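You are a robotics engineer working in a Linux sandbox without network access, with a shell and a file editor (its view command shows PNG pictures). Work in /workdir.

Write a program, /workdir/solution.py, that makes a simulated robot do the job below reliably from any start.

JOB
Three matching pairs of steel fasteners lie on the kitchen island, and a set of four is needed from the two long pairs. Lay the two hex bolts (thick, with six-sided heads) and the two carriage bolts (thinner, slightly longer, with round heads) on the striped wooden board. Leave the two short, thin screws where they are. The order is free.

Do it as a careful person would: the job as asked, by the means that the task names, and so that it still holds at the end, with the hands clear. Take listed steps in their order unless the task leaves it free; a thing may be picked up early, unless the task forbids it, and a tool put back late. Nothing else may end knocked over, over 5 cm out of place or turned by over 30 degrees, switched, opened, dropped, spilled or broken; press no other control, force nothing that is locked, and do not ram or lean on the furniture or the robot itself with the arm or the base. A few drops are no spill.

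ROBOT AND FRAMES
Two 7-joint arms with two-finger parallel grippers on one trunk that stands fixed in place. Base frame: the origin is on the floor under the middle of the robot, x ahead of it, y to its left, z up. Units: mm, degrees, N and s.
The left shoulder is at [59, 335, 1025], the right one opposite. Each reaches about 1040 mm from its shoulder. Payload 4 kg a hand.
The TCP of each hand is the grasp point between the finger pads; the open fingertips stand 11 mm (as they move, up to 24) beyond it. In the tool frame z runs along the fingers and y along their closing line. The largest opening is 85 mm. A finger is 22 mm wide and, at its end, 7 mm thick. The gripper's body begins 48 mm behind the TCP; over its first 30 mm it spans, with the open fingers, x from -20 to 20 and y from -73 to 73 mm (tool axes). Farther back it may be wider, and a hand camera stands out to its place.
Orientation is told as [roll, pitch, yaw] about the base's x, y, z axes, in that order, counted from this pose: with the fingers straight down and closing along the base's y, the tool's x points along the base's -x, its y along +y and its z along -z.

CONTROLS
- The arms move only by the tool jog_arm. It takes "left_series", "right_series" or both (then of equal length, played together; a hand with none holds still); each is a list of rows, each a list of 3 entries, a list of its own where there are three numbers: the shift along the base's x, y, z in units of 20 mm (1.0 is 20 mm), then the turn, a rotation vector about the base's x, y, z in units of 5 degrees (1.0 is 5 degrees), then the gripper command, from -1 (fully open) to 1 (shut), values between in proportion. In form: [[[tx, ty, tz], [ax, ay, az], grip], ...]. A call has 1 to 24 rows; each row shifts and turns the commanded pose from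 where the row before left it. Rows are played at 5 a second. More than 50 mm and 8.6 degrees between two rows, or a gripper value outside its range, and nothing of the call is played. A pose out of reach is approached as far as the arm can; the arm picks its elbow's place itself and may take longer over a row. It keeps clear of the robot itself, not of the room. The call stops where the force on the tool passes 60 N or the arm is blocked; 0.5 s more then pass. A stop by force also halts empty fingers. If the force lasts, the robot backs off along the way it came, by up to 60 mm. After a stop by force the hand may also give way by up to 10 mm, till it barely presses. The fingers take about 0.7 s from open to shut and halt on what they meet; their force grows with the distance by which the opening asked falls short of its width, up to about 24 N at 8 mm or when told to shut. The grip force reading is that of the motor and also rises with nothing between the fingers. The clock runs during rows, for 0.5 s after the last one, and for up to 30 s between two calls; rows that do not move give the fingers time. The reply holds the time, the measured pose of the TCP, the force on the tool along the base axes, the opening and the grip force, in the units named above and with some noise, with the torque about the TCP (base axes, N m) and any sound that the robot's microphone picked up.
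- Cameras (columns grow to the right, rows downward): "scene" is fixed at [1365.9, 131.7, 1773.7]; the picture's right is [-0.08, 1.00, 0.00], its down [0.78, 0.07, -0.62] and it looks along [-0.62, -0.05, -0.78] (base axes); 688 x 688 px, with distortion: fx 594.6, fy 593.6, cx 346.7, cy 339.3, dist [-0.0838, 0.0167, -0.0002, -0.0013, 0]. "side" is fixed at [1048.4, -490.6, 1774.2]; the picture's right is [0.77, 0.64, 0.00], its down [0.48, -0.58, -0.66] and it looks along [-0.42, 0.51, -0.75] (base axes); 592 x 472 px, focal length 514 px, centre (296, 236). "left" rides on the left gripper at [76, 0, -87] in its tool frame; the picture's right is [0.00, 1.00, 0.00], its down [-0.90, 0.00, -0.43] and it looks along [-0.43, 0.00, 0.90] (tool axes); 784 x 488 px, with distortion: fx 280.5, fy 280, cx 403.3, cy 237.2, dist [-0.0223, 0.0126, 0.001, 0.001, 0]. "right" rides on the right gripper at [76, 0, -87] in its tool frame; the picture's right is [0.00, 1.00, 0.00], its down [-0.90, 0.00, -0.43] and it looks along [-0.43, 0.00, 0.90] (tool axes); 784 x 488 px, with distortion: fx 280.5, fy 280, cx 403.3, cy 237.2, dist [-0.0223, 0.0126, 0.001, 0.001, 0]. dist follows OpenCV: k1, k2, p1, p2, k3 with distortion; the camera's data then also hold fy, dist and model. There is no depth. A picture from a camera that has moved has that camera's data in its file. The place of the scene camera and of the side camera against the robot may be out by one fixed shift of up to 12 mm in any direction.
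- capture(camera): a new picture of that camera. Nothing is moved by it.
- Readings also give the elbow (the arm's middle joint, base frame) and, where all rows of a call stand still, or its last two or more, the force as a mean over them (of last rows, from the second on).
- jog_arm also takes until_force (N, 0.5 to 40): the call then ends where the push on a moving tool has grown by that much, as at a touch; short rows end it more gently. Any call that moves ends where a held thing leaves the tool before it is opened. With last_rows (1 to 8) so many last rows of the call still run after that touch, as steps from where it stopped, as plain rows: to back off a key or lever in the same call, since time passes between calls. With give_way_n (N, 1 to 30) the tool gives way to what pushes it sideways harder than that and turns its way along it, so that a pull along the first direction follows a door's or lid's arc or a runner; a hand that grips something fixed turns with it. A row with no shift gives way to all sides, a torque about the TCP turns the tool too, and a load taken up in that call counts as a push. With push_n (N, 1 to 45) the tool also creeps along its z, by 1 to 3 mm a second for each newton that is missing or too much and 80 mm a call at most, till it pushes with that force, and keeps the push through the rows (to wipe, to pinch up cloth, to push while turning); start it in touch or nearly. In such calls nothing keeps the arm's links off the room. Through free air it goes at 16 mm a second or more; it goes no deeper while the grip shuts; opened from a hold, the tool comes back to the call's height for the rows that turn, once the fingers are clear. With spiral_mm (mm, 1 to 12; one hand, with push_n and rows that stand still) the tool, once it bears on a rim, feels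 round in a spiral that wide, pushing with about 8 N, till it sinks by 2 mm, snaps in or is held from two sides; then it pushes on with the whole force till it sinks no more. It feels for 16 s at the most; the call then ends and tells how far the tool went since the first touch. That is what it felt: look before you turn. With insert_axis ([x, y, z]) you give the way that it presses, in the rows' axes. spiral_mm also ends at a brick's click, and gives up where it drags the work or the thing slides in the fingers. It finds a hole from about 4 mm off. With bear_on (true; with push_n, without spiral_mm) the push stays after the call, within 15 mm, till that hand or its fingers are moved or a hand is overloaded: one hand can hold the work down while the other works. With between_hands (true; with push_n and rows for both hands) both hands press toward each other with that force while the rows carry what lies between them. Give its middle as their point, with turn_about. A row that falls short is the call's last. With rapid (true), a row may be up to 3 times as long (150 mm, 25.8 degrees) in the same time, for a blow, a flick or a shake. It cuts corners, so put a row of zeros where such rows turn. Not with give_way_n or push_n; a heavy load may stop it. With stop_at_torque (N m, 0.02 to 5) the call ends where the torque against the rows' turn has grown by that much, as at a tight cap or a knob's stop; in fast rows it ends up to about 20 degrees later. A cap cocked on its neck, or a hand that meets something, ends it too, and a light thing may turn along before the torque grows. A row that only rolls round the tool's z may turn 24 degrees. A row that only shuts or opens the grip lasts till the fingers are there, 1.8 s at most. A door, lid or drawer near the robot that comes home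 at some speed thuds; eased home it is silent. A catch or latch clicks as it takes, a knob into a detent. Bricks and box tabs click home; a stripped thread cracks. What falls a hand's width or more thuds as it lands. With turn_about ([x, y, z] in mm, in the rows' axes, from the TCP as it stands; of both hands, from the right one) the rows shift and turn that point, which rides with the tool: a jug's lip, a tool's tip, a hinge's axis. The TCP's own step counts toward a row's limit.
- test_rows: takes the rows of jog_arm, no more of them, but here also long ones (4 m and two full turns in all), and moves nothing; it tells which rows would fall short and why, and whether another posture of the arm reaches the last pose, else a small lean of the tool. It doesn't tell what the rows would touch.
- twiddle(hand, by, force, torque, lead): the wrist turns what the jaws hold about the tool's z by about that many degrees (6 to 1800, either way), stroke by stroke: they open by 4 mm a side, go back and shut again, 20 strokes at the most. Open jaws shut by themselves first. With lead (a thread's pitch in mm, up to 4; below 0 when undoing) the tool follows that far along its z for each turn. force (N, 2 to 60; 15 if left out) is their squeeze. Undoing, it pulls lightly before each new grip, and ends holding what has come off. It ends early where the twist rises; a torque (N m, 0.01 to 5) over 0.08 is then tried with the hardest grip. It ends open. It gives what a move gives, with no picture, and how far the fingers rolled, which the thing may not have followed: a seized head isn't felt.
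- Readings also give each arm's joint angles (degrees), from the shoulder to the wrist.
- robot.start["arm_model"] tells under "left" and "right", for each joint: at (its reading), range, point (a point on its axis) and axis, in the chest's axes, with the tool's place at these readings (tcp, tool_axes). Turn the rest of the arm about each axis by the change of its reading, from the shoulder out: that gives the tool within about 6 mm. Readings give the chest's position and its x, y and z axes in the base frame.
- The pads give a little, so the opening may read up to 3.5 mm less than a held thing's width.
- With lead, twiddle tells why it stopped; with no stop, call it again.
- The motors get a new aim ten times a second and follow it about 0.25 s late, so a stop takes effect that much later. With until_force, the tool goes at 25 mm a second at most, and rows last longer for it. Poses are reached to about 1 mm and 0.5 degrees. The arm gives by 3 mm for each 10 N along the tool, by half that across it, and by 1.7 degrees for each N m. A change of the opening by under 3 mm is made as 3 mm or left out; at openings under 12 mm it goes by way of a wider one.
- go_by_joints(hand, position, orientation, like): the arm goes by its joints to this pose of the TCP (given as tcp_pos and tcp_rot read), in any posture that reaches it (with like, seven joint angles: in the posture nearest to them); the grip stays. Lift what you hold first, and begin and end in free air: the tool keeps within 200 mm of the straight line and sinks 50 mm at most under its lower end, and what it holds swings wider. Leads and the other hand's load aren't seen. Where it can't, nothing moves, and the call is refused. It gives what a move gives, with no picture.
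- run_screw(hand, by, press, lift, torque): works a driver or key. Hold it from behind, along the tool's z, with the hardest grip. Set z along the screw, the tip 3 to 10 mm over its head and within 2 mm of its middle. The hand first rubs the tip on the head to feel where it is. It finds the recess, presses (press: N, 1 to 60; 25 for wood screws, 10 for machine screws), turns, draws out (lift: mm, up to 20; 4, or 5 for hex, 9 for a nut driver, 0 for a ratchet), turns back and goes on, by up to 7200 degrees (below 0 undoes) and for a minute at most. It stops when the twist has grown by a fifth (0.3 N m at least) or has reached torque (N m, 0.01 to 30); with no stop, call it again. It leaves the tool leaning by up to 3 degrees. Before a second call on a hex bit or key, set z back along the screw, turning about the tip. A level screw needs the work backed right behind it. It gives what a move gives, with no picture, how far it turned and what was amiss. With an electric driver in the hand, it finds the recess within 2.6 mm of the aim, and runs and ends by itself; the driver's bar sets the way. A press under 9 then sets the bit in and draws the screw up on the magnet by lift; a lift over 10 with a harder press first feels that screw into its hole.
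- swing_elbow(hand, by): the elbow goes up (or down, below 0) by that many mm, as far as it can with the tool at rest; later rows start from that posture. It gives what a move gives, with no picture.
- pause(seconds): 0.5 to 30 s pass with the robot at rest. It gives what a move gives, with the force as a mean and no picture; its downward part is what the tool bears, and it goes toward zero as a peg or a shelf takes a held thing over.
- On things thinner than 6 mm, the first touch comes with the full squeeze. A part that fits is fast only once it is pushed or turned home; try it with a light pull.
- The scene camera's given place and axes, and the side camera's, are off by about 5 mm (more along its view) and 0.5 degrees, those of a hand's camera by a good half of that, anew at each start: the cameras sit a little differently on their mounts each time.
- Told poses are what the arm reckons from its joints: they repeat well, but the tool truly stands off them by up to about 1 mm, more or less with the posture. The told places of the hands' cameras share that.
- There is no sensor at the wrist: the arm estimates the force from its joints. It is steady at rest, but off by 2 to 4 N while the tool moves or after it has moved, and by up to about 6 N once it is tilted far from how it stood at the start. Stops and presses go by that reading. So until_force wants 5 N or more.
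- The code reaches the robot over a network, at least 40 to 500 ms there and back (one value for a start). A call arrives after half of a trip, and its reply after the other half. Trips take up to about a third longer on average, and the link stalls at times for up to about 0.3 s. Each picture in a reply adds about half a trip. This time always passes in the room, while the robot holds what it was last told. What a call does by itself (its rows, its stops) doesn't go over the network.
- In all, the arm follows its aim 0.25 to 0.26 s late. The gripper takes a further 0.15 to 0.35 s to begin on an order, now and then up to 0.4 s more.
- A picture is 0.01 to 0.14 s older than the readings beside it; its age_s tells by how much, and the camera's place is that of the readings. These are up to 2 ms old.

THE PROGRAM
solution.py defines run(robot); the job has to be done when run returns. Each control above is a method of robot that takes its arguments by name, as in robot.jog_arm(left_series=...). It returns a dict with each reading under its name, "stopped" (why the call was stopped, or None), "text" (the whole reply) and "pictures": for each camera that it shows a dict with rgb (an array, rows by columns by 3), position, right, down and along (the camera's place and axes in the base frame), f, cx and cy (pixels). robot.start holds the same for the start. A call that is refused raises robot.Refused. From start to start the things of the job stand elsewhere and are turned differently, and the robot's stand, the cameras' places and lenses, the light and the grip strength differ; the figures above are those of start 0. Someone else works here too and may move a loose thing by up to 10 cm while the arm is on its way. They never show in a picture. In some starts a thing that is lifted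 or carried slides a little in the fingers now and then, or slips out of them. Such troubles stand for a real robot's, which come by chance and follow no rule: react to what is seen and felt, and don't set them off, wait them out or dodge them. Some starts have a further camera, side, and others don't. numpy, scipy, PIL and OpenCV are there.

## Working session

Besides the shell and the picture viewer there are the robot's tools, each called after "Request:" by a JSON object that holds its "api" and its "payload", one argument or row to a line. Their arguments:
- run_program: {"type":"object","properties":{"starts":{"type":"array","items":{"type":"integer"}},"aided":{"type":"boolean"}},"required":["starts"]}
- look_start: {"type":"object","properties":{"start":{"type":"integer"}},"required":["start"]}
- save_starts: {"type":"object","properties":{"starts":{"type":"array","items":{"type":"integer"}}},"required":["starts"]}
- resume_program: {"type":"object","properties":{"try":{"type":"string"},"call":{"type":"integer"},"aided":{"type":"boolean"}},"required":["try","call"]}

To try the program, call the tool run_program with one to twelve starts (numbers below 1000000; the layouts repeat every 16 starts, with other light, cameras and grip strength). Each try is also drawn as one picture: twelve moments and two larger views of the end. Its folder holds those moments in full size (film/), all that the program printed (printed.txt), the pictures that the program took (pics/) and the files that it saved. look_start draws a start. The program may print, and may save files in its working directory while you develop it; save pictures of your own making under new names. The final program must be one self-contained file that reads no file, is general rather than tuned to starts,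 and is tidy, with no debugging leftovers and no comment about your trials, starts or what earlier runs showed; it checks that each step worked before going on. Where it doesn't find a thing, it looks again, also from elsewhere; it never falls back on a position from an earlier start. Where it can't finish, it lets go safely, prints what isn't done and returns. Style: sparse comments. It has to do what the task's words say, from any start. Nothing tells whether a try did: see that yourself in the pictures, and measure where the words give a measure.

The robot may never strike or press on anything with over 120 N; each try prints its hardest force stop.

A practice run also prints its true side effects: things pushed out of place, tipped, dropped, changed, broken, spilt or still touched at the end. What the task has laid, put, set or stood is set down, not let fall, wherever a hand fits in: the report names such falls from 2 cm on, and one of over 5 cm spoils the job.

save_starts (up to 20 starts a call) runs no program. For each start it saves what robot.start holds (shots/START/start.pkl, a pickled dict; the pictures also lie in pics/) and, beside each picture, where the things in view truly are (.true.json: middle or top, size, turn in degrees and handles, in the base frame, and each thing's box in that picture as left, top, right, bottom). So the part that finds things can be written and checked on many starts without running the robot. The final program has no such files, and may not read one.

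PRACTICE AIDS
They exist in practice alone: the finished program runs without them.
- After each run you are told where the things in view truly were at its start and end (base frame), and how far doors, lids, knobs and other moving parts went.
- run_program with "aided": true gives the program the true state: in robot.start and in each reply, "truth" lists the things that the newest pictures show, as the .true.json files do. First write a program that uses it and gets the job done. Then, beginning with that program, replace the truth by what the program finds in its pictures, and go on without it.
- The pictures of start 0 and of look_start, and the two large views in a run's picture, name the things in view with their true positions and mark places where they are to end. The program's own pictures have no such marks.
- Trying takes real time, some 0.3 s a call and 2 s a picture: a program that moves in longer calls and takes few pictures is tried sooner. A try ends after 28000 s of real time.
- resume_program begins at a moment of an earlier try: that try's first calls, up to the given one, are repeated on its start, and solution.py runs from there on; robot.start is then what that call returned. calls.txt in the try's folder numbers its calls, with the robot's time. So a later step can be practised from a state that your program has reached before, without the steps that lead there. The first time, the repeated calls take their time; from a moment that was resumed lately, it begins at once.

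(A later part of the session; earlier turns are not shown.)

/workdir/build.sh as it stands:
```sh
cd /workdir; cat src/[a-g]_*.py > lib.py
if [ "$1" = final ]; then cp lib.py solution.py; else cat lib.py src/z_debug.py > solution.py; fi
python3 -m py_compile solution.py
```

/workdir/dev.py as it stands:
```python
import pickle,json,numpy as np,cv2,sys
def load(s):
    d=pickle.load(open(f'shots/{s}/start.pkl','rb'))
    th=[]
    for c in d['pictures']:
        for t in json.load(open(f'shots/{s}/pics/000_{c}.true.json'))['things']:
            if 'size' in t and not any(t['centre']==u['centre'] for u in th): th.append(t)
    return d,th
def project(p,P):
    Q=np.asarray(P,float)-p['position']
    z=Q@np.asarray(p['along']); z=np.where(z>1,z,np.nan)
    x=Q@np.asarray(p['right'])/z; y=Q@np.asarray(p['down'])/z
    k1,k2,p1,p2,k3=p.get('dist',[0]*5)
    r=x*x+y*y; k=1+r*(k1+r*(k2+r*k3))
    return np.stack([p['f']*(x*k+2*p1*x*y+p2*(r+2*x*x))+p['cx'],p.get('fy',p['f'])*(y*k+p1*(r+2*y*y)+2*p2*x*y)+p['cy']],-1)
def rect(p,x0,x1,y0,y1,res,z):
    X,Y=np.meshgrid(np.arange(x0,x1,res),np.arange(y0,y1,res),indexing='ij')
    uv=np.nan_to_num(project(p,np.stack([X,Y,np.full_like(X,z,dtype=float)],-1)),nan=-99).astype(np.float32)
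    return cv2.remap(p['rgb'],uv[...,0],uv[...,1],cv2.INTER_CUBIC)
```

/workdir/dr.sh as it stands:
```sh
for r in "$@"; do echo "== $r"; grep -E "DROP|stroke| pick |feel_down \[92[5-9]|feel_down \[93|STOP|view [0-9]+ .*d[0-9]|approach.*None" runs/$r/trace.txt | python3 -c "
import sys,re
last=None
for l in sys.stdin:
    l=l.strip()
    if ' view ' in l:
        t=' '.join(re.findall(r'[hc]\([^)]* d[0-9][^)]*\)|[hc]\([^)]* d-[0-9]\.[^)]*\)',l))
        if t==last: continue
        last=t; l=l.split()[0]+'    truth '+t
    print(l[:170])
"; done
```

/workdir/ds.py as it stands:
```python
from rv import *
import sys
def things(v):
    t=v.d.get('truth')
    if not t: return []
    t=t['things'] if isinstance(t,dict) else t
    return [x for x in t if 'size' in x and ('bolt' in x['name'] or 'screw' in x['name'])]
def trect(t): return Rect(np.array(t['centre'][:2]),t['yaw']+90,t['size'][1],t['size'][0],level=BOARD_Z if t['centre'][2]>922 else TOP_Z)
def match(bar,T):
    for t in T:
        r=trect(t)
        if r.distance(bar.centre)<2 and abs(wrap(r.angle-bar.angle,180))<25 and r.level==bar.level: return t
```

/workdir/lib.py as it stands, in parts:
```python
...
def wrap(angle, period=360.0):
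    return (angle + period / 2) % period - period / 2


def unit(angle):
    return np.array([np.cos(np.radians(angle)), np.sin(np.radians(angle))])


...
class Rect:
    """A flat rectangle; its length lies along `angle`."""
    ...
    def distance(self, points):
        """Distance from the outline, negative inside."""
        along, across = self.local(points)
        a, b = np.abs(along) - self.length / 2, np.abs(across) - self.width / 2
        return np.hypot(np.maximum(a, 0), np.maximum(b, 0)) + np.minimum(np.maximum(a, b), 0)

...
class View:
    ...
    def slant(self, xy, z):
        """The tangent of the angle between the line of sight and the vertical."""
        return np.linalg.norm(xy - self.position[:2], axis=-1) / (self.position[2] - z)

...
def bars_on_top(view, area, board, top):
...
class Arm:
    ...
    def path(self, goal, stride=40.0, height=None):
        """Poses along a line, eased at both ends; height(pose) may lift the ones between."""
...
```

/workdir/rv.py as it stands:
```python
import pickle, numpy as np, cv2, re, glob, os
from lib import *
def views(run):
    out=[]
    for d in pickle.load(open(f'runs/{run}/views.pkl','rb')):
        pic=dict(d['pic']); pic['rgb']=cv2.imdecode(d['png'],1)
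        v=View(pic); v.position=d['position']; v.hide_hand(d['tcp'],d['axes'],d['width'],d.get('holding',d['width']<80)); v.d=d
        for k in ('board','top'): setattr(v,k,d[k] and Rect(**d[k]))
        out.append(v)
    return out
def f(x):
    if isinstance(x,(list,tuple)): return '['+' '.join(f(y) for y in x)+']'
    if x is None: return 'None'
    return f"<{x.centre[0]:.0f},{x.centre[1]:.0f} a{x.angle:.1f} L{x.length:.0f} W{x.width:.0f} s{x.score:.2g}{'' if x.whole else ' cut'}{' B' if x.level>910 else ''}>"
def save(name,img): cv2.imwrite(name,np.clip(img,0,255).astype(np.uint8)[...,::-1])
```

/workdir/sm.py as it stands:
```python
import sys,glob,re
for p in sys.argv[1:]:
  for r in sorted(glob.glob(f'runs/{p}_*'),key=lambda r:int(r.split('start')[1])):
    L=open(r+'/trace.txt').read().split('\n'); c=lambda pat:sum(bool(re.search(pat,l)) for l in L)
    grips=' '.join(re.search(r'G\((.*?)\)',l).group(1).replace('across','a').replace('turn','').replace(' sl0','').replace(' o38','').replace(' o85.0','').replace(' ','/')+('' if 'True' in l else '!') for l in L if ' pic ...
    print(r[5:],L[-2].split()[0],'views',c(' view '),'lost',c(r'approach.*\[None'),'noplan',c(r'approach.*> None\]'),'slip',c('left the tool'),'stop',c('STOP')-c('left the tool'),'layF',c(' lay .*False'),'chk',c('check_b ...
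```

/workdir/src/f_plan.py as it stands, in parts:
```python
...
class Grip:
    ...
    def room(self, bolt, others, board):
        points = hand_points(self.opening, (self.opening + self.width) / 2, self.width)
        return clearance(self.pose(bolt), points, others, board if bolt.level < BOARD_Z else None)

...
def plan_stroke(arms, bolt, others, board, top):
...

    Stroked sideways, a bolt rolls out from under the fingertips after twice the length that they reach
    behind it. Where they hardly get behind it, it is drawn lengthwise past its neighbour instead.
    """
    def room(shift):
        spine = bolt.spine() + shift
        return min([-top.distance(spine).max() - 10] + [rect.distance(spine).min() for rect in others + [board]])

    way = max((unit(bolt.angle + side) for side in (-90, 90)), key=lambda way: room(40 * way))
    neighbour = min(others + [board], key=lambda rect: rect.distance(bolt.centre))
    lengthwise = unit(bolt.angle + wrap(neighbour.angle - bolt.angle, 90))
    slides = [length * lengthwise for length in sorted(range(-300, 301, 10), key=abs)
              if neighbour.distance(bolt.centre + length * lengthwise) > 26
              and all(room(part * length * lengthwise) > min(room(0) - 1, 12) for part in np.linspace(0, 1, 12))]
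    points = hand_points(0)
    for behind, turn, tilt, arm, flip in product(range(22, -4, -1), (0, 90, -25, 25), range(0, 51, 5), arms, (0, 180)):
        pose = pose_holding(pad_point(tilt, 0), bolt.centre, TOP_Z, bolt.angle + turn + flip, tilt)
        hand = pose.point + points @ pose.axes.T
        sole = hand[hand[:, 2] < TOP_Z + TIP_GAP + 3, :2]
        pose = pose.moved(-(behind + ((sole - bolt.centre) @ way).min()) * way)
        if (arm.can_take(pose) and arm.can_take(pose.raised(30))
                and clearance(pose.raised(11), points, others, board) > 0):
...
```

```bash
cd /workdir && python3 sm.py 018; sh dr.sh 018_start0 018_start5 018_start15 018_start8| grep -v -E "approach|feel_down" | cut -c1-130
```

```text
018_start0 375.7 views 44 lost 1 noplan 5 slip 1 stop 0 layF 1 chk 1 sweep 0 snd 0 | l/a/0/t35 l/a/0/t35/o21 l/a/0/t40 l/a/-8/t40/sl-13 l/a/0/t40 l/END/90/t15/sl2 r/a/0/t35 r/a/0/t40
018_start5 346.7 views 38 lost 0 noplan 4 slip 0 stop 0 layF 0 chk 1 sweep 0 snd 0 | l/a/0/t25 l/a/0/t0 l/a/0/t20 r/a/0/t5 r/a/0/t25 r/a/0/t25/sl13/o21! r/END/90/t25/sl2 r/a/0/t35
018_start8 286.5 views 38 lost 1 noplan 0 slip 3 stop 0 layF 1 chk 1 sweep 0 snd 0 | r/a/0/t10 r/END/270/t0/sl2 r/a/0/t10 r/a/0/t10! r/a/0/t20/sl7! r/END/90/t0/sl2 l/END/90/t30/sl2 l/a/0/t25 l/a/0/t15
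018_start10 256.1 views 34 lost 1 noplan 1 slip 0 stop 0 layF 0 chk 1 sweep 0 snd 0 | l/END/270/t35/sl2 l/a/0/t15 l/END/90/t10/sl2 l/END/270/t15/sl2 r/a/0/t20 r/a/0/t20/o21 r/a/0/t35
018_start15 327.4 views 37 lost 0 noplan 5 slip 0 stop 0 layF 0 chk 1 sweep 0 snd 0 | l/a/180/t15 l/END/90/t0/sl2 l/a/0/t20 l/a/0/t10 r/END/90/t40/sl2 r/a/0/t15/o21 r/END/90/t20/sl2
== 018_start0
58.2 pick [<889,251 a1 L66 W8 s1> G(l across turn0 t35 sl0 o38)] -> True
62.4 DROP 8 0 [889. 195.]
65.2    truth c(888,199,906 a-89 t90 d10.7)
65.2 stroke ('left', 'P([879.4 202.8 925.2] h-24 t50)', array([-0.3, 12. ]))
80.3 stroke ('left', 'P([879.2 202.8 925.2] h-24 t50)', array([-0.3, 12. ]))
95.2 stroke ('left', 'P([879.2 205.1 925.2] h-24 t50)', array([-0.2,  8. ]))
109.3    truth c(887,207,906 a-89 t90 d18.8)
109.3 stroke ('left', 'P([878.1 205.1 925.2] h-24 t50)', array([-0.6, 22. ]))
124.7    truth c(886,228,906 a-89 t90 d39.8)
140.6 pick [<885,227 a2 L65 W9 s1.1> G(l across turn0 t35 sl0 o21)] -> True
172.8 pick [<740,430 a-13 L66 W9 s1> G(l across turn0 t40 sl0 o38)] -> True
179.0 DROP 9 0 [826. 195.]
182.4    truth c(828,193,907 a-4 t0 d6.8)
182.4 stroke ('left', 'P([827.6 198.6 927.6] h-4 t20)', array([-50. ,  -1.3]))
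199.8    truth c(801,188,907 a10 t0 d8.2)
215.2 pick [<802,187 a10 L67 W8 s0.94 cut> G(l across turn-8 t40 sl-13 o38)] -> True
217.2 STOP stopped in row 7 (left hand): the held thing left the tool; the commanded pose is now the measured one [847.7  64.6 975
234.8 pick [<844,110 a-25 L69 W8 s0 cut B> G(l across turn0 t40 sl0 o38)] -> True
240.2 DROP 7 0 [843. 110.]
244.7    truth c(774,108,906 a2 t90 d37.1)
260.9 pick [<774,107 a-86 L65 W10 s1.3> G(l END turn90 t15 sl2 o85.0)] -> True
314.9 pick [<669,-389 a-28 L61 W11 s1.2> G(r across turn0 t35 sl0 o38)] -> True
348.4 pick [<773,-267 a-42 L61 W11 s1.1> G(r across turn0 t40 sl0 o38)] -> True
== 018_start5
53.8 pick [<779,225 a58 L65 W8 s1.5> G(l across turn0 t25 sl0 o38)] -> True
58.8 DROP 8 0 [778. 165.]
61.5    truth c(773,164,907 a0 t0 d9.0)
61.5 stroke ('left', 'P([768.7 169.9 926.8] h0 t10)', array([-210.,   -0.]))
86.5    truth c(691,161,907 a3 t0 d6.0)
86.5 stroke ('left', 'P([692.  169.  925.3] h94 t0)', array([-130.,   -0.]))
112.3    truth c(565,161,907 a4 t0 d22.8)
126.9 pick [<567,162 a4 L69 W8 s0.82> G(l across turn0 t0 sl0 o38)] -> True
151.9 pick [<727,375 a27 L67 W8 s1.6> G(l across turn0 t20 sl0 o38)] -> True
156.8 DROP 9 0 [757. 166.]
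159.3    truth c(759,166,907 a0 t0 d11.0)
159.3 stroke ('left', 'P([756.6 169.3 926.8] h0 t10)', array([-200.,   -0.]))
183.6    truth c(560,167,907 a0 t0 d29.5)
204.8 pick [<514,-264 a78 L60 W17 s1> G(r across turn0 t5 sl0 o38)] -> True
234.4 pick [<746,-395 a16 L60 W10 s1.4> G(r across turn0 t25 sl0 o38)] -> True
239.9 DROP 7 0 [ 766. -100.]
242.9    truth h(766,-114,907 a89 t90 d19.0) c(560,167,907 a0 t0 d29.5)
247.5 stroke ('right', 'P([ 762.4 -107.8  927.3] h-0 t15)', array([ -0.2, -18. ]))
263.6    truth h(766,-125,905 a-11 t170 d30.0) c(560,167,907 a0 t0 d29.5)
276.8 pick [<765,-125 a-12 L60 W10 s1.5> G(r across turn0 t25 sl13 o21)] -> False
282.8    truth h(766,-126,905 a-12 t170 d31.0) c(560,167,907 a0 t0 d29.5)
300.2 pick [<766,-125 a-14 L60 W11 s1.7> G(r END turn90 t25 sl2 o85.0)] -> True
302.6    truth c(560,167,907 a0 t0 d29.5)
327.1 pick [<560,167 a0 L66 W8 s1.5> G(r across turn0 t35 sl0 o38)] -> True
== 018_start15
57.4 pick [<703,374 a-87 L68 W9 s1.2> G(l across turn180 t15 sl0 o38)] -> True
62.8 DROP 8 0 [730. 245.]
65.5    truth c(731,245,907 a3 t0 d7.3)
65.5 stroke ('left', 'P([732.3 250.6 926.1] h273 t5)', array([-0.8, 16. ]))
80.7 stroke ('left', 'P([731.7 249.3 925.3] h93 t0)', array([-0.7, 14. ]))
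98.8    truth c(731,258,907 a4 t0 d20.3)
115.7 pick [<730,261 a6 L65 W13 s1.1> G(l END turn90 t0 sl2 o85.0)] -> True
144.7 pick [<794,387 a-50 L67 W9 s1.3> G(l across turn0 t20 sl0 o38)] -> True
149.4 DROP 9 0 [802. 249.]
152.4    truth c(805,249,907 a2 t0 d8.7)
152.4 stroke ('left', 'P([802.2 252.7 927.3] h2 t15)', array([-169.9,   -5.9]))
174.0    truth c(638,244,907 a2 t0 d32.6)
190.3 pick [<639,244 a2 L71 W9 s1.5> G(l across turn0 t10 sl0 o38)] -> True
200.8 stroke ('left', 'P([924.8 506.4 926.1] h24 t45)', array([-50. ,   0.4]))
239.1 pick [<920,-255 a-66 L61 W11 s0.96> G(r END turn90 t40 sl2 o85.0)] -> True
244.1 DROP 7 0 [ 880. -145.]
248.4    truth h(760,-159,907 a88 t90 d17.4)
248.4 stroke ('right', 'P([ 756.6 -154.7  927.6] h-2 t20)', array([ -0.9, -20. ]))
263.0    truth h(759,-177,907 a88 t90 d35.4)
277.6 pick [<759,-174 a-2 L62 W12 s1.3> G(r across turn0 t15 sl0 o21)] -> True
306.6 pick [<845,-388 a-88 L61 W12 s1.5> G(r END turn90 t20 sl2 o85.0)] -> True
== 018_start8
54.6 pick [<632,-237 a72 L60 W15 s0.93> G(r across turn0 t10 sl0 o38)] -> True
59.9 DROP 8 0 [ 652. -200.]
62.7    truth h(651,-201,909 a-7 t0 d9.4)
80.5 pick [<652,-204 a-5 L61 W6 s1.3> G(r END turn270 t0 sl2 o85.0)] -> True
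83.1 STOP stopped in row 8 (right hand): the held thing left the tool; the commanded pose is now the measured one [ 710.5 -154.4  
104.9 pick [<704,-171 a45 L42 W11 s0 cut B> G(r across turn0 t10 sl0 o38)] -> True
109.5 DROP 9 0 [ 705. -170.]
137.6 STOP stopped in row 6 (right hand): the held thing left the tool; the commanded pose is now the measured one [ 634.9 -292.2 
137.6 pick [<637,-295 a-63 L61 W14 s1.1> G(r across turn0 t10 sl0 o38)] -> False
154.9 pick [<636,-292 a-54 L61 W12 s1.1> G(r across turn0 t20 sl7 o38)] -> False
177.0 pick [<638,-292 a-56 L59 W15 s0.41> G(r END turn90 t0 sl2 o85.0)] -> True
211.9 pick [<883,260 a-80 L66 W9 s1> G(l END turn90 t30 sl2 o85.0)] -> True
215.8 STOP stopped in row 15 (left hand): the held thing left the tool; the commanded pose is now the measured one [769.7  98.8 95
218.6 DROP 7 0 [866.  86.]
237.3 pick [<791,137 a30 L66 W9 s1.4> G(l across turn0 t25 sl0 o38)] -> True
267.7 pick [<559,280 a-50 L68 W9 s1.4> G(l across turn0 t15 sl0 o38)] -> True
```

```bash
cd /workdir && nproc && cat > t_gh.py <<'E'
from ds import *
from multiprocessing import Pool
def one(run):
    out=[]
    for i,v in enumerate(views(run)):
        if v.top is None or v.d['holding'] or not v.d.get('truth'): continue
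        T=things(v); c=(v.d['tcp']+v.d['axes']@np.array([0,0,1.])*(v.d['tcp'][2]-900)/max(-v.d['axes'][2,2],.5))[:2]
        for b in bars_on_top(v,Rect(c,0,400,400),v.board,v.top):
            if b.score<=0.33: continue
            m=match(b,T); near=min([np.linalg.norm(np.array(t['centre'][:2])-b.centre) for t in T]+[999])
            out.append((run,i,b,m and m['name'],near,v.top.distance(b.centre),v.board.distance(b.centre),abs(wrap(b.angle-v.top.angle,90)),v.slant(b.centre,900)))
    return out
if __name__=='__main__':
    runs=[os.path.basename(r) for p in sys.argv[1:] for r in sorted(glob.glob(f'runs/{p}_*'))]
    res=sum(Pool(4).map(one,runs,1),[]); pickle.dump(res,open('gh.pkl','wb'))
    print(len(res))
    for r in res:
        if not r[3] and r[4]>30 and r[2].length>45: print(r[0],r[1],f(r[2]),'top %.0f board %.0f ang %.0f slant %.1f'%r[5:])
    print('true near edge',sorted((round(r[5]),r[0]) for r in res if r[3] and r[5]>-25)[::-1][:12])
E
time OMP_NUM_THREADS=1 timeout 560 python3 t_gh.py 007 008 012 018
```

```text
2
798
007_start13 4 <977,594 a45.0 L77 W14 s0.39 cut> top -6 board 357 ang 0 slant 1.0
007_start15 10 <929,519 a-0.5 L65 W11 s0.41 cut> top -38 board 275 ang 0 slant 1.0
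007_start8 15 <867,276 a75.0 L45 W18 s0.39> top -102 board 196 ang 15 slant 0.2
008_start29 11 <377,-267 a-45.0 L64 W9 s0.38 cut> top -13 board 307 ang 0 slant 0.9
008_start5 2 <708,418 a7.5 L67 W8 s0.98> top -8 board 261 ang 8 slant 0.9
008_start5 11 <456,-164 a-90.0 L86 W6 s0.37 cut> top -7 board 149 ang 0 slant 0.4
008_start6 7 <840,469 a-0.5 L68 W6 s1 cut> top -14 board 273 ang 0 slant 0.9
012_start11 3 <516,515 a-5.5 L46 W5 s0.81 cut> top -15 board 350 ang 6 slant 1.2
012_start9 27 <603,470 a0.5 L64 W12 s1.1 cut> top -11 board 285 ang 0 slant 0.9
012_start9 27 <770,470 a0.5 L49 W13 s1> top -10 board 278 ang 0 slant 1.4
018_start15 12 <933,518 a-0.5 L67 W10 s0.39 cut> top -18 board 275 ang 0 slant 1.0
018_start5 2 <711,418 a8.0 L62 W8 s0.95> top -8 board 261 ang 8 slant 0.9
018_start5 16 <456,-163 a89.5 L87 W7 s0.42 cut> top -6 board 150 ang 0 slant 0.4
true near edge [(-24, '008_start16'), (-25, '008_start16'), (-25, '008_start16'), (-25, '008_start16')]
real	4m4.858s
user	7m59.187s
sys	0m4.511s
```

```bash
cd /workdir && python3 - <<'E'
def sub(fn, old, new):
    s = open(fn).read(); assert s.count(old) == 1, (fn, old, s.count(old)); open(fn, 'w').write(s.replace(old, new))
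sub('src/f_plan.py', '''    way = max((unit(bolt.angle + side) for side in (-90, 90)), key=lambda way: room(40 * way))
    neighbour = min(others + [board], key=lambda rect: rect.distance(bolt.centre))
''', '''    neighbour = min(others + [board], key=lambda rect: rect.distance(bolt.centre))
    if neighbour.distance(bolt.centre) > 50:
        return None
    way = max((unit(bolt.angle + side) for side in (-90, 90)), key=lambda way: room(40 * way))
''')
E
sh build.sh; python3 - <<'E'
import sys; sys.path.insert(0,'/workdir')
from dev import load
import numpy as np
d,th=load(0); print(d['arm_model']['left']['range'], d['arm_model']['right']['range'])
for s in range(0,32,2):
    d,th=load(s); print(s,list(d['pictures']),d['left_tcp_pos'],d['left_joint angles'],d['right_tcp_pos'],d['right_joint angles'][-1])
E
```

```text
[[-175.0, 175.0], [-126.0, 126.0], [-175.0, 175.0], [2.0, 145.0], [-175.0, 175.0], [-117.0, 117.0], [-175.0, 175.0]] [[-175.0, 175.0], [-126.0, 126.0], [-175.0, 175.0], [2.0, 145.0], [-175.0, 175.0], [-117.0, 117.0], [-175.0, 175.0]]
0 ['scene', 'right', 'left', 'side'] [420.5, 187.3, 1135.3] [-12.6, 14.5, -45.7, 77.8, 10.3, 91.8, 148.1] [413.4, -200.9, 1138.0] 148.4
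2 ['scene', 'right', 'left', 'side'] [342.9, 156.2, 1200.1] [29.1, 3.3, -2.5, 74.8, 0.2, 101.8, 148.4] [433.3, -154.5, 1136.2] 145.2
4 ['scene', 'right', 'left', 'side'] [403.0, 220.9, 1138.5] [-16.1, 9.1, -40.4, 81.8, 5.9, 91.2, 156.1] [430.0, -162.4, 1143.4] 147.5
6 ['scene', 'right', 'left', 'side'] [369.0, 72.5, 1137.0] [33.3, 12.5, -8.4, 75.7, 1.8, 92.0, 138.6] [376.1, -264.6, 1189.3] 168.5
8 ['scene', 'right', 'left', 'side'] [426.5, 171.3, 1103.4] [0.0, 14.2, -30.8, 81.7, 7.2, 86.1, 149.5] [306.7, -578.3, 1186.9] -132.5
10 ['scene', 'right', 'left', 'side'] [351.7, 132.8, 1153.2] [13.3, 6.4, -23.9, 80.6, 2.7, 93.6, 143.2] [314.2, -566.2, 1129.3] -136.7
12 ['scene', 'right', 'left', 'side'] [436.9, 144.4, 1133.7] [7.9, 16.5, -26.1, 72.6, 7.2, 92.5, 147.2] [319.1, -565.5, 1170.5] -132.9
14 ['scene', 'right', 'left', 'side'] [273.2, 370.2, 1114.3] [-87.3, -24.0, -44.4, 104.2, -16.6, 93.4, -135.6] [376.2, 8.7, 1118.6] 133.5
16 ['scene', 'right', 'left', 'side'] [348.9, 140.7, 1163.3] [23.3, 4.8, -10.9, 80.1, 0.9, 95.2, 145.9] [321.1, -563.0, 1143.8] -138.1
18 ['scene', 'right', 'left', 'side'] [348.9, 140.6, 1174.6] [31.8, 4.6, -1.4, 78.1, 0.1, 97.3, 146.9] [315.1, -563.4, 1104.1] -137.4
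20 ['scene', 'right', 'left', 'side'] [435.9, 147.4, 1141.8] [0.3, 17.9, -37.7, 71.2, 10.9, 94.4, 144.1] [312.8, -568.0, 1143.3] -136.4
22 ['scene', 'right', 'left', 'side'] [452.3, 81.0, 1127.5] [21.0, 22.3, -18.7, 64.8, 7.0, 94.0, 142.1] [277.8, -599.2, 1138.2] -128.2
24 ['scene', 'right', 'left', 'side'] [430.3, 160.3, 1146.3] [1.1, 15.6, -33.1, 72.4, 8.5, 94.4, 147.5] [306.9, -578.6, 1182.6] -133.9
26 ['scene', 'right', 'left', 'side'] [347.2, 145.1, 1160.2] [5.6, 5.2, -30.2, 80.9, 2.6, 94.5, 144.5] [318.3, -566.1, 1172.4] -134.2
28 ['scene', 'right', 'left', 'side'] [436.3, 144.9, 1081.4] [-0.5, 18.4, -37.4, 81.8, 11.2, 83.4, 143.2] [318.8, -566.7, 1171.3] -134.8
30 ['scene', 'right', 'left', 'side'] [331.6, 500.7, 1168.4] [-24.1, 0.9, 8.6, 83.2, -0.2, 96.0, -147.4] [373.1, 45.6, 1144.6] 130.8
```

```bash
cd /workdir && cat build.sh && wc -l src/*.py && cat src/a_head.py src/b_view.py src/c_fast.py
```

```text
cd /workdir; cat src/[a-g]_*.py > lib.py
if [ "$1" = final ]; then cp lib.py solution.py; else cat lib.py src/z_debug.py > solution.py; fi
python3 -m py_compile solution.py
   84 src/a_head.py
  178 src/b_view.py
  162 src/c_fast.py
   30 src/d_cal.py
  173 src/e_arm.py
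  169 src/f_plan.py
  406 src/g_job.py
   80 src/z_debug.py
 1282 total
"""Lay the four long bolts from the kitchen island on the striped board.

The fixed cameras find the board, the island's top and likely fasteners. A hand camera
measures each from close by; long ones are gripped, carried low and set down by touch.
Units are mm, degrees and N, in the base frame.
"""
from dataclasses import dataclass, replace
from functools import cache
from itertools import product

import cv2
import numpy as np
from scipy import ndimage
from scipy.spatial.transform import Rotation

TOP_Z = 900.0
TOP_SIZE = (1100.0, 480.0)
BOARD_SIZE = (380.0, 250.0)
BOARD_Z = TOP_Z + 24.0
STRIPE = 25.0
BOLTS = 4
AXIS_HEIGHT = 6.5
FASTENER_HEIGHT = 19.0
BOLT_LENGTHS = (51.0, 82.0)
BOLT_WIDTHS = (5.0, 22.0)
STEEP = 1.1

HANDS = ("left", "right")
OPEN = 85.0
UPPER_ARM, FOREARM, WRIST_TO_TCP = 420.8, 314.3, 309.5
WRIST_REACH = 722.0
WRIST_BOX = ((-40, 40), (-40, 40), (-130, -80))
TIP_GAP = 1.5
CARRY = 38.0
TRAVEL_Z = BOARD_Z + 65
TOUCH_FORCE = 5.5


# ---------------------------------------------------------------- geometry

def wrap(angle, period=360.0):
    return (angle + period / 2) % period - period / 2


def unit(angle):
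    return np.array([np.cos(np.radians(angle)), np.sin(np.radians(angle))])


def bearing(vector):
    return float(np.degrees(np.arctan2(vector[1], vector[0])))


@dataclass(eq=False)
class Rect:
    """A flat rectangle; its length lies along `angle`."""
    centre: np.ndarray
    angle: float
    length: float
    width: float
    score: float = 0.0
    whole: bool = True
    level: float = TOP_Z

    def local(self, points):
        offset = np.asarray(points)[..., :2] - self.centre
        return offset @ unit(self.angle), offset @ unit(self.angle + 90)

    def world(self, along, across):
        return (self.centre + np.multiply.outer(along, unit(self.angle))
                + np.multiply.outer(across, unit(self.angle + 90)))

    def distance(self, points):
        """Distance from the outline, negative inside."""
        along, across = self.local(points)
        a, b = np.abs(along) - self.length / 2, np.abs(across) - self.width / 2
        return np.hypot(np.maximum(a, 0), np.maximum(b, 0)) + np.minimum(np.maximum(a, b), 0)

    def grown(self, by):
        return replace(self, length=self.length + 2 * by, width=self.width + 2 * by)

    def spine(self):
        return self.world(np.linspace(-0.5, 0.5, 7) * self.length, np.zeros(7))


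# ---------------------------------------------------------------- pictures

def finger_reach(opening):
    """How far the fingertips stand beyond the TCP; they swing forward as they close."""
    return 11.0 + 53.0 * (np.sqrt(1 - ((opening / 2 - 5) / 57.15) ** 2) - 0.755)


def hand_boxes(opening):
    """The gripper as boxes of (x, y, z) ranges in the tool frame; the fingers thicken from the tip up."""
    tip, half = finger_reach(opening), opening / 2
    boxes = [((-26, 26), (-42, 42), (-80, -48))]
    for side in (-1, 1):
        boxes += [((-11, 11), (side * half, side * (half + 7.5 + 0.4 * rise)), (tip - rise - 6, tip - rise))
                  for rise in range(0, 30, 4)]
        boxes += [((-14, 14), (side * (half + 2), side * (half + 22)), (tip - 50, tip - 30)),
                  ((-20, 20), (side * (half - 4), side * (half + 32)), (-75, tip - 44))]
    return boxes


class View:
    """A camera picture that can be resampled as seen from straight above."""

    def __init__(self, picture):
        self.camera = picture
        self.position = np.array(picture["position"], float)
        self.axes = np.array([picture[key] for key in ("right", "down", "along")], float)
        self.rgb = np.asarray(picture["rgb"], np.float32)
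        self.clear = np.zeros(self.rgb.shape[:2], np.uint8)
        self.clear[2:-2, 2:-2] = 1

    def project(self, points):
        camera = self.camera
        ray = (points - self.position) @ self.axes.T
        depth = np.maximum(ray[..., 2], 1e-3)
        x, y = np.clip(ray[..., 0] / depth, -3, 3), np.clip(ray[..., 1] / depth, -3, 3)
        k1, k2, p1, p2, k3 = camera.get("dist", (0, 0, 0, 0, 0))
        r2 = x * x + y * y
        bent = np.minimum(r2, (np.hypot(*self.clear.shape) * 0.6 / camera["f"]) ** 2)
        gain = 1 + bent * (k1 + bent * (k2 + bent * k3))
        u = x * gain + 2 * p1 * x * y + p2 * (r2 + 2 * x * x)
        v = y * gain + 2 * p2 * x * y + p1 * (r2 + 2 * y * y)
        return np.stack([camera["f"] * u + camera["cx"] - 0.5,
                         camera.get("fy", camera["f"]) * v + camera["cy"] - 0.5], -1)

    def hide_hand(self, tcp, axes, opening, holding=False):
        hidden = np.zeros_like(self.clear)
        load = ((-42, 42), (-opening / 2 - 5, opening / 2 + 5), (0, 42))
        for box in hand_boxes(opening) + [load] * holding:
            corners = self.project(tcp + np.array(list(product(*box))) @ axes.T)
            cv2.fillConvexPoly(hidden, cv2.convexHull(np.round(corners).astype(np.int32)), 1)
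        self.clear[cv2.dilate(hidden, np.ones((21, 21), np.uint8)) > 0] = 0

    def hide_limbs(self, joints, radius=75.0):
        for start, end in zip(joints, joints[1:]):
            for point in np.linspace(start, end, 12):
                depth = (point - self.position) @ self.axes[2]
                if depth > 2 * radius:
                    centre = tuple(int(c) for c in self.project(point))
                    cv2.circle(self.clear, centre, int(self.camera["f"] * radius / depth), 0, -1)

    def sample(self, xy, z):
        """Colours at a grid of places on the level z, and which of them are in sight."""
        pixels = self.project(np.dstack([xy, np.full(xy.shape[:2], z)])).astype(np.float32)
        rgb = cv2.remap(self.rgb, pixels, None, cv2.INTER_LINEAR, borderMode=cv2.BORDER_REPLICATE)
        return rgb, (cv2.remap(self.clear, pixels, None, cv2.INTER_NEAREST) > 0) & (self.slant(xy, z) < 2.2)

    def slant(self, xy, z):
        """The tangent of the angle between the line of sight and the vertical."""
        return np.linalg.norm(xy - self.position[:2], axis=-1) / (self.position[2] - z)

    def share_seen(self, rect, z):
        places = rect.world(*np.meshgrid(np.linspace(-0.5, 0.5, 15) * rect.length, np.linspace(-0.5, 0.5, 9) * rect.width))
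        return float(self.sample(places, z)[1].mean())

    def along_rays(self, xy, z, to_z):
        """Where the lines of sight through places on the level z meet the level to_z."""
        return self.position[:2] + (xy - self.position[:2]) * (self.position[2] - to_z) / (self.position[2] - z)

    def pixel_size(self, xy, z):
        """The length on the level z that one pixel covers."""
        points = np.array([[0, 0, 0], [1, 0, 0], [0, 1, 0]]) + np.append(xy, z)
        pixels = self.project(points)
        return 1 / np.sqrt(max(abs(np.linalg.det(pixels[1:] - pixels[0])), 1e-6))


def grid(centre, angle, half_length, half_width, step):
    """Places of a turned raster whose rows run along `angle`."""
    columns, rows = round(half_length / step), round(half_width / step)
    along, across = np.meshgrid(np.arange(-columns, columns + 1), np.arange(-rows, rows + 1))
    return Rect(np.asarray(centre[:2], float), angle, 0, 0).world(along * step, across * step)


def log_light(rgb):
    return np.log(rgb + 20.0)


def shifted(image, rows, columns=0):
    return cv2.warpAffine(image, np.float32([[1, 0, columns], [0, 1, rows]]), image.shape[::-1])


def line_sum(image, length):
    return cv2.boxFilter(image, -1, (int(length) | 1, 1), normalize=False, borderType=cv2.BORDER_CONSTANT)


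def best_rect(score_map, centre, radius, angles, size, step):
    """The best-scoring pose within `radius` of `centre`; score_map rates a turned raster."""
    best = None
    for angle in angles:
        xy = grid(centre, angle, radius + size[0] / 2 + 30, radius + size[1] / 2 + 30, step)
        score = score_map(xy, step)
        away = np.linalg.norm(xy - centre, axis=-1)
        score = np.where(away <= radius, score - 0.006 * away / radius, -np.inf)
        peak = np.unravel_index(np.argmax(score), score.shape)
        if best is None or score[peak] > best.score:
            best = Rect(xy[peak], float(angle), *size, float(score[peak]))
    return best


def find_board(view, centre, radius, angles=range(0, 180, 3)):
    """Match the two pale stripes and the changes from red to brown; the score is near 1 for a full view."""
    def score_map(xy, step):
        rgb, seen = view.sample(xy, BOARD_Z)
        light = cv2.blur(log_light(rgb), (3, 1))
        seen = seen.astype(np.float32)
        pitch = STRIPE / step
        green, redness = light[..., 1], light[..., 0] - light[..., 1]
        pale = green - np.maximum(shifted(green, pitch), shifted(green, -pitch))
        pale = (np.clip(pale / 0.3, 0, 1.5) - 0.5) * seen * shifted(seen, pitch) * shifted(seen, -pitch)
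        change = np.abs(cv2.blur(shifted(redness, pitch / 2) - shifted(redness, -pitch / 2), (round(pitch), 1)))
        change = (np.clip(change / 0.04, 0, 2) - 1) * shifted(seen, pitch / 2) * shifted(seen, -pitch / 2)
        votes = (sum(shifted(pale, stripes * pitch) for stripes in (-2.5, 2.5))
                 + sum(shifted(change, stripes * pitch) for stripes in (-4, -1, 1, 4)) / 4)
        return cv2.blur(line_sum(votes, BOARD_SIZE[0] / step), (1, int(pitch) | 1)) * step / BOARD_SIZE[0] / 3

    rough = best_rect(score_map, np.asarray(centre, float), radius, angles, BOARD_SIZE, 6.0)
    return best_rect(score_map, rough.centre, 14, rough.angle + np.arange(-3, 3.1, 0.5), BOARD_SIZE, 2.0)


def find_top(views, board, near=None):
    """The island's top: the rectangle round the board with steps at its edges and a plain inside."""
    length, width = TOP_SIZE
    half, fine = 1300.0, 4.0
    xy = grid(board.centre, 0, half, half, fine)
    layers = []
    for view in views:
        rgb, seen = view.sample(xy, TOP_Z)
        light = log_light(rgb)
        seen = cv2.erode((seen & (board.distance(xy) > 30)).astype(np.float32), np.ones((5, 5), np.uint8))
        light = np.dstack([light[..., 1], 3 * (light[..., 0] - light[..., 1]), 2 * (light[..., 1] - light[..., 2])])
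        detail = np.abs(cv2.GaussianBlur(light[..., 0], (0, 0), 0.7) - cv2.GaussianBlur(light[..., 0], (0, 0), 2))
        plain = (1 - 2 * cv2.dilate(np.clip(detail / 0.02 - 0.5, 0, 1), np.ones((5, 5), np.uint8))) * seen
        layers.append((np.dstack([cv2.GaussianBlur(light, (0, 0), 1), seen]), plain))

    def edge_votes(layer, step):
        gap = round(8 / step)
        ahead, behind = np.roll(layer, gap, 0), np.roll(layer, -gap, 0)
        jump = cv2.blur((ahead - behind)[..., :3], (round(70 / step) | 1, 1))
        return (np.clip(np.linalg.norm(jump, axis=-1) / 0.25, 0, 1) - 0.2) * layer[..., 3]

    def score_map(places, step):
        pixels = ((places - xy[0, 0]) / fine).astype(np.float32)
        total = 0
        for layer, plain in layers:
            layer, plain = (cv2.remap(image, pixels, None, cv2.INTER_LINEAR) for image in (layer, plain))
            long_edge = line_sum(edge_votes(layer, step), length / step)
            short_edge = line_sum(edge_votes(layer.transpose(1, 0, 2).copy(), step), width / step).T
            inside = (round((length - 40) / step) | 1, round((width - 40) / step) | 1)
            total = total + 0.7 * cv2.blur(plain, inside, borderType=cv2.BORDER_CONSTANT)
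            for side in (-0.5, 0.5):
                edges = shifted(long_edge, side * width / step) + shifted(short_edge, 0, side * length / step)
                total = total + edges * step / (2 * (length + width))
        along, aside = Rect(board.centre, bearing(places[0, 1] - places[0, 0]), 0, 0).local(places)
        return np.where((np.abs(along) < length / 2) & (np.abs(aside) < width / 2), total, -9.0)

    near = near or best_rect(score_map, board.centre, 480, range(0, 180, 2), TOP_SIZE, 8.0)
    return best_rect(score_map, near.centre, 35, near.angle + np.arange(-2, 2.1, 0.5), TOP_SIZE, fine)


def soft(image, sigma):
    return cv2.GaussianBlur(image, (0, 0), sigma)


def run_length(gains, patience):
    """How far the sum of `gains` keeps growing; a dip deeper than `patience` ends it."""
    total = np.cumsum(gains)
    given_up = np.maximum.accumulate(total) - total > patience
    return int(np.argmax(total[:np.argmax(given_up)] if given_up.any() else total))


def boldness(relief, bar):
    """By how much the bar is brighter or darker than both its sides; a mere edge gives nothing."""
    light, seen = relief(grid(bar.centre, bar.angle, max(bar.length / 2 - 8, 8), 16, 0.5))
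    light = np.ma.masked_array(light, ~seen)
    thirds = []
    for part in np.array_split(light, 3, axis=1):
        profile = part.mean(1)
        thirds.append(max(np.ma.filled(sign * profile[row] - np.ma.maximum((sign * profile[row - 22:row]).min(),
                                                                           (sign * profile[row:row + 23]).min()), 0)
                          for sign in (-1, 1) for row in range(24, 41)))
    return float(np.median(thirds))


def measure_bar(relief, centre, angle, blur):
    """Axis, ends and boldness of the bar at `centre`, and whether both its ends are in sight.

    relief(xy) gives the brightness at a raster of places and which of them are in sight.
    Its second derivatives show the steel's edges and gleams but hardly the soft shadow.
    """
    step = max(0.5, blur / 1.5)
    offsets = np.arange(-round(20 / step), round(20 / step) + 1) * step
    window, band, flanks = np.exp(-(offsets / 11) ** 6), np.abs(offsets) <= 8, np.abs(offsets) >= 14

    def derivatives(centre, angle, half_length, *orders):
        light, seen = relief(grid(centre, angle, half_length, 20, step))
        seen = cv2.erode(seen.astype(np.uint8), np.ones((round(5 * blur / step) | 1,) * 2, np.uint8))
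        light = soft(light, blur / step)
        return [seen > 0] + [cv2.Sobel(light, -1, *order, scale=(2 / step) ** sum(order) / 16) * seen
                             for order in orders]

    half = 15.0
    for turns in (np.arange(-15, 16, 3), np.arange(-4, 5, 1), np.arange(-2, 2.1, 0.5)):
        curves = [derivatives(centre, angle + turn, half, (0, 2))[1] for turn in turns]
        best = np.argmax([np.sum((curve.mean(1) * window) ** 2) for curve in curves])
        angle += turns[best]
        profile = np.sqrt(np.mean(cv2.blur(curves[best], (9, 1)) ** 2, axis=1)) * window
        peak = int(np.argmax(profile))
        profile = ndimage.grey_closing(profile, round(3 / step))
        gains = np.minimum(profile / (0.15 * profile[peak] + 1e-6), 2) - 1
        sides = offsets[[peak - run_length(gains[peak::-1], 2 / step), peak + run_length(gains[peak:], 2 / step)]]
        centre = centre + sides.mean() * unit(angle + 90)

        seen, across, along, *curves = derivatives(centre, angle, 85, (0, 1), (1, 0), (0, 2), (2, 0))
        middle = seen.shape[1] // 2
        shank = slice(middle - round(half / step), middle + round(half / step))
        slope, detail = across ** 2 + 0.3 * along ** 2, curves[0] ** 2 + curves[1] ** 2
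        edges, fine = np.sqrt(slope[band].mean(0)), np.sqrt(detail[band].mean(0))
        level = np.median(edges[shank]) + 1e-6
        faint = np.sqrt(np.median(fine[shank]) * np.median(np.sqrt(detail[flanks, shank].mean(0)))) + 1e-6
        ends = []
        for way in (-1, 1):
            end = run_length(np.minimum(edges[middle::way] / level, 1) - 0.42, 0.8 / step)
            # A dark head has too little contrast for that test.
            end += run_length(np.minimum(fine[middle::way][end:end + round(4 / step)] / faint, 2) - 1, 0.5 / step)
            ends.append(middle + way * end)
        length = (ends[1] - ends[0]) * step - 4 * blur
        centre = centre + (np.mean(ends) - middle) * step * unit(angle)
        half = float(np.clip(length / 2 - 8, 10, 26))
    whole = bool(seen[np.abs(offsets) <= 2, max(ends[0] - 2, 0):ends[1] + 3].all())
    bar = Rect(centre, wrap(angle, 180), length, sides[1] - sides[0] - 3 * blur, whole=whole)
    return replace(bar, score=boldness(relief, bar))


def find_bars(relief, area, blur):
    """Bar-shaped things in the rectangle `area`, the clearest first."""
    step = max(1.0, blur)
    xy = grid(area.centre, area.angle, area.length / 2, area.width / 2, step)
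    light, seen = relief(xy)
    seen = cv2.erode(seen.astype(np.float32), np.ones((7, 7), np.uint8))
    light = soft(light, 1.0)
    xx, yy, xy_curve = (cv2.Sobel(light, -1, *order, scale=0.25) * seen for order in ((2, 0), (0, 2), (1, 1)))
    size = round(28 / step) | 1
    angles = np.arange(0, 180, 12)
    responses = []
    for angle in angles:
        c, s = unit(angle)
        line = np.zeros((size, size), np.float32)
        line[size // 2] = 1 / size
        line = cv2.warpAffine(line, cv2.getRotationMatrix2D((size // 2, size // 2), -float(angle), 1), (size, size))
        curve = (s * s * xx + c * c * yy - 2 * s * c * xy_curve).astype(np.float32)
        response = soft(np.abs(cv2.filter2D(curve, -1, line)), 3 / step)
        beyond = [shifted(response, side * s * 58 / step, side * c * 58 / step) for side in (-1, 1)]
        responses.append(response - np.minimum(*beyond))
    response, direction = np.max(responses, 0), np.argmax(responses, 0)
    peaks = (response == ndimage.maximum_filter(response, round(15 / step))) & (response > 0.003)
    peaks &= area.distance(xy) < -20
    bars = []
    for row, column in sorted(zip(*np.nonzero(peaks)), key=lambda peak: -response[peak])[:60]:
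        if any(bar.distance(xy[row, column]) < 5 for bar in bars):
            continue
        bar = measure_bar(relief, xy[row, column], area.angle + angles[direction[row, column]], blur)
        if all(other.distance(bar.centre) > 2 for other in bars):
            bars.append(bar)
    return sorted((bar for bar in bars if 24 < bar.length < 92 and bar.width > 5 and bar.score > 0.2),
                  key=lambda bar: -bar.score)


def bars_on_top(view, area, board, top):
    z = TOP_Z + AXIS_HEIGHT

    def relief(xy):
        rgb, seen = view.sample(xy, z)
        for height in np.linspace(TOP_Z, BOARD_Z, 3):
            seen &= board.distance(view.along_rays(xy, z, height)) > 1
        return log_light(rgb.mean(-1)), seen & (top.distance(xy) < 8)

    blur = float(np.clip(0.6 * view.pixel_size(area.centre, TOP_Z), 0.6, 1.5))
    return [bar for bar in find_bars(relief, area, blur) if top.distance(bar.centre) < -6]


def fullest_strip(points):
    """The bar along the 9 mm strip that holds the most of these points, and the points left beside it."""
    def fullest(angle):
        across = points @ unit(angle + 90)
        counts = np.convolve(np.bincount(np.round(across - across.min()).astype(int)), np.ones(9))
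        return counts.max(), angle, across - across.min() - np.argmax(counts) + 4

    _, angle, across = max((fullest(angle) for angle in range(0, 180, 3)), key=lambda strip: strip[0])
    own = points[np.abs(across) < 11]
    bar = Rect(own.mean(0), bearing(np.linalg.eigh(np.cov(own.T))[1][:, 1]), 0, 0)
    along = bar.local(own)[0]
    length = np.ptp(along) + 1
    centre = bar.world((along.min() + along.max()) / 2, 0.0)
    return Rect(centre, wrap(bar.angle, 180), length, len(own) / length), points[np.abs(across) >= 11]


def bars_on_board(view, board):
    """Bars on the board: narrow things that are bluer than the stripe they lie on."""
    places = grid(board.centre, board.angle, board.length / 2, board.width / 2, 1.0)
    rgb, seen = view.sample(places, BOARD_Z)
    seen &= board.distance(places) < -3
    light = log_light(soft(rgb, 0.8))
    steel = light[..., 2] - 0.8 * light[..., 0]
    coarse = np.pad(np.where(seen, steel, np.inf)[:, ::5], ((0, 0), (20, 20)), constant_values=np.inf)
    windows = np.sort(np.lib.stride_tricks.sliding_window_view(coarse, 41, axis=1))
    ranks = np.isfinite(windows).sum(-1, keepdims=True) * 2 // 5
    wood = np.repeat(np.take_along_axis(windows, ranks, -1)[..., 0], 5, axis=1)[:, 2:steel.shape[1] + 2]
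    steel = cv2.morphologyEx(np.maximum(steel - wood, 0) * seen, cv2.MORPH_TOPHAT, np.ones((21, 21), np.uint8))
    labels, count = ndimage.label(ndimage.binary_opening(steel > 0.16, np.ones((3, 3))), np.ones((3, 3)))
    rim = ndimage.binary_dilation(~seen, iterations=2)
    bars = []
    for label in range(1, count + 1):
        patch = labels == label
        points = places[patch]
        while len(points) > 170 and np.percentile(steel[patch], 80) > 0.3:
            bar, points = fullest_strip(points)
            bars.append(replace(bar, centre=view.along_rays(bar.centre, BOARD_Z, BOARD_Z + AXIS_HEIGHT),
                                whole=not rim[patch & (bar.distance(places) < 3)].any(), level=BOARD_Z))
    return [bar for bar in bars if 24 < bar.length < 140]
```

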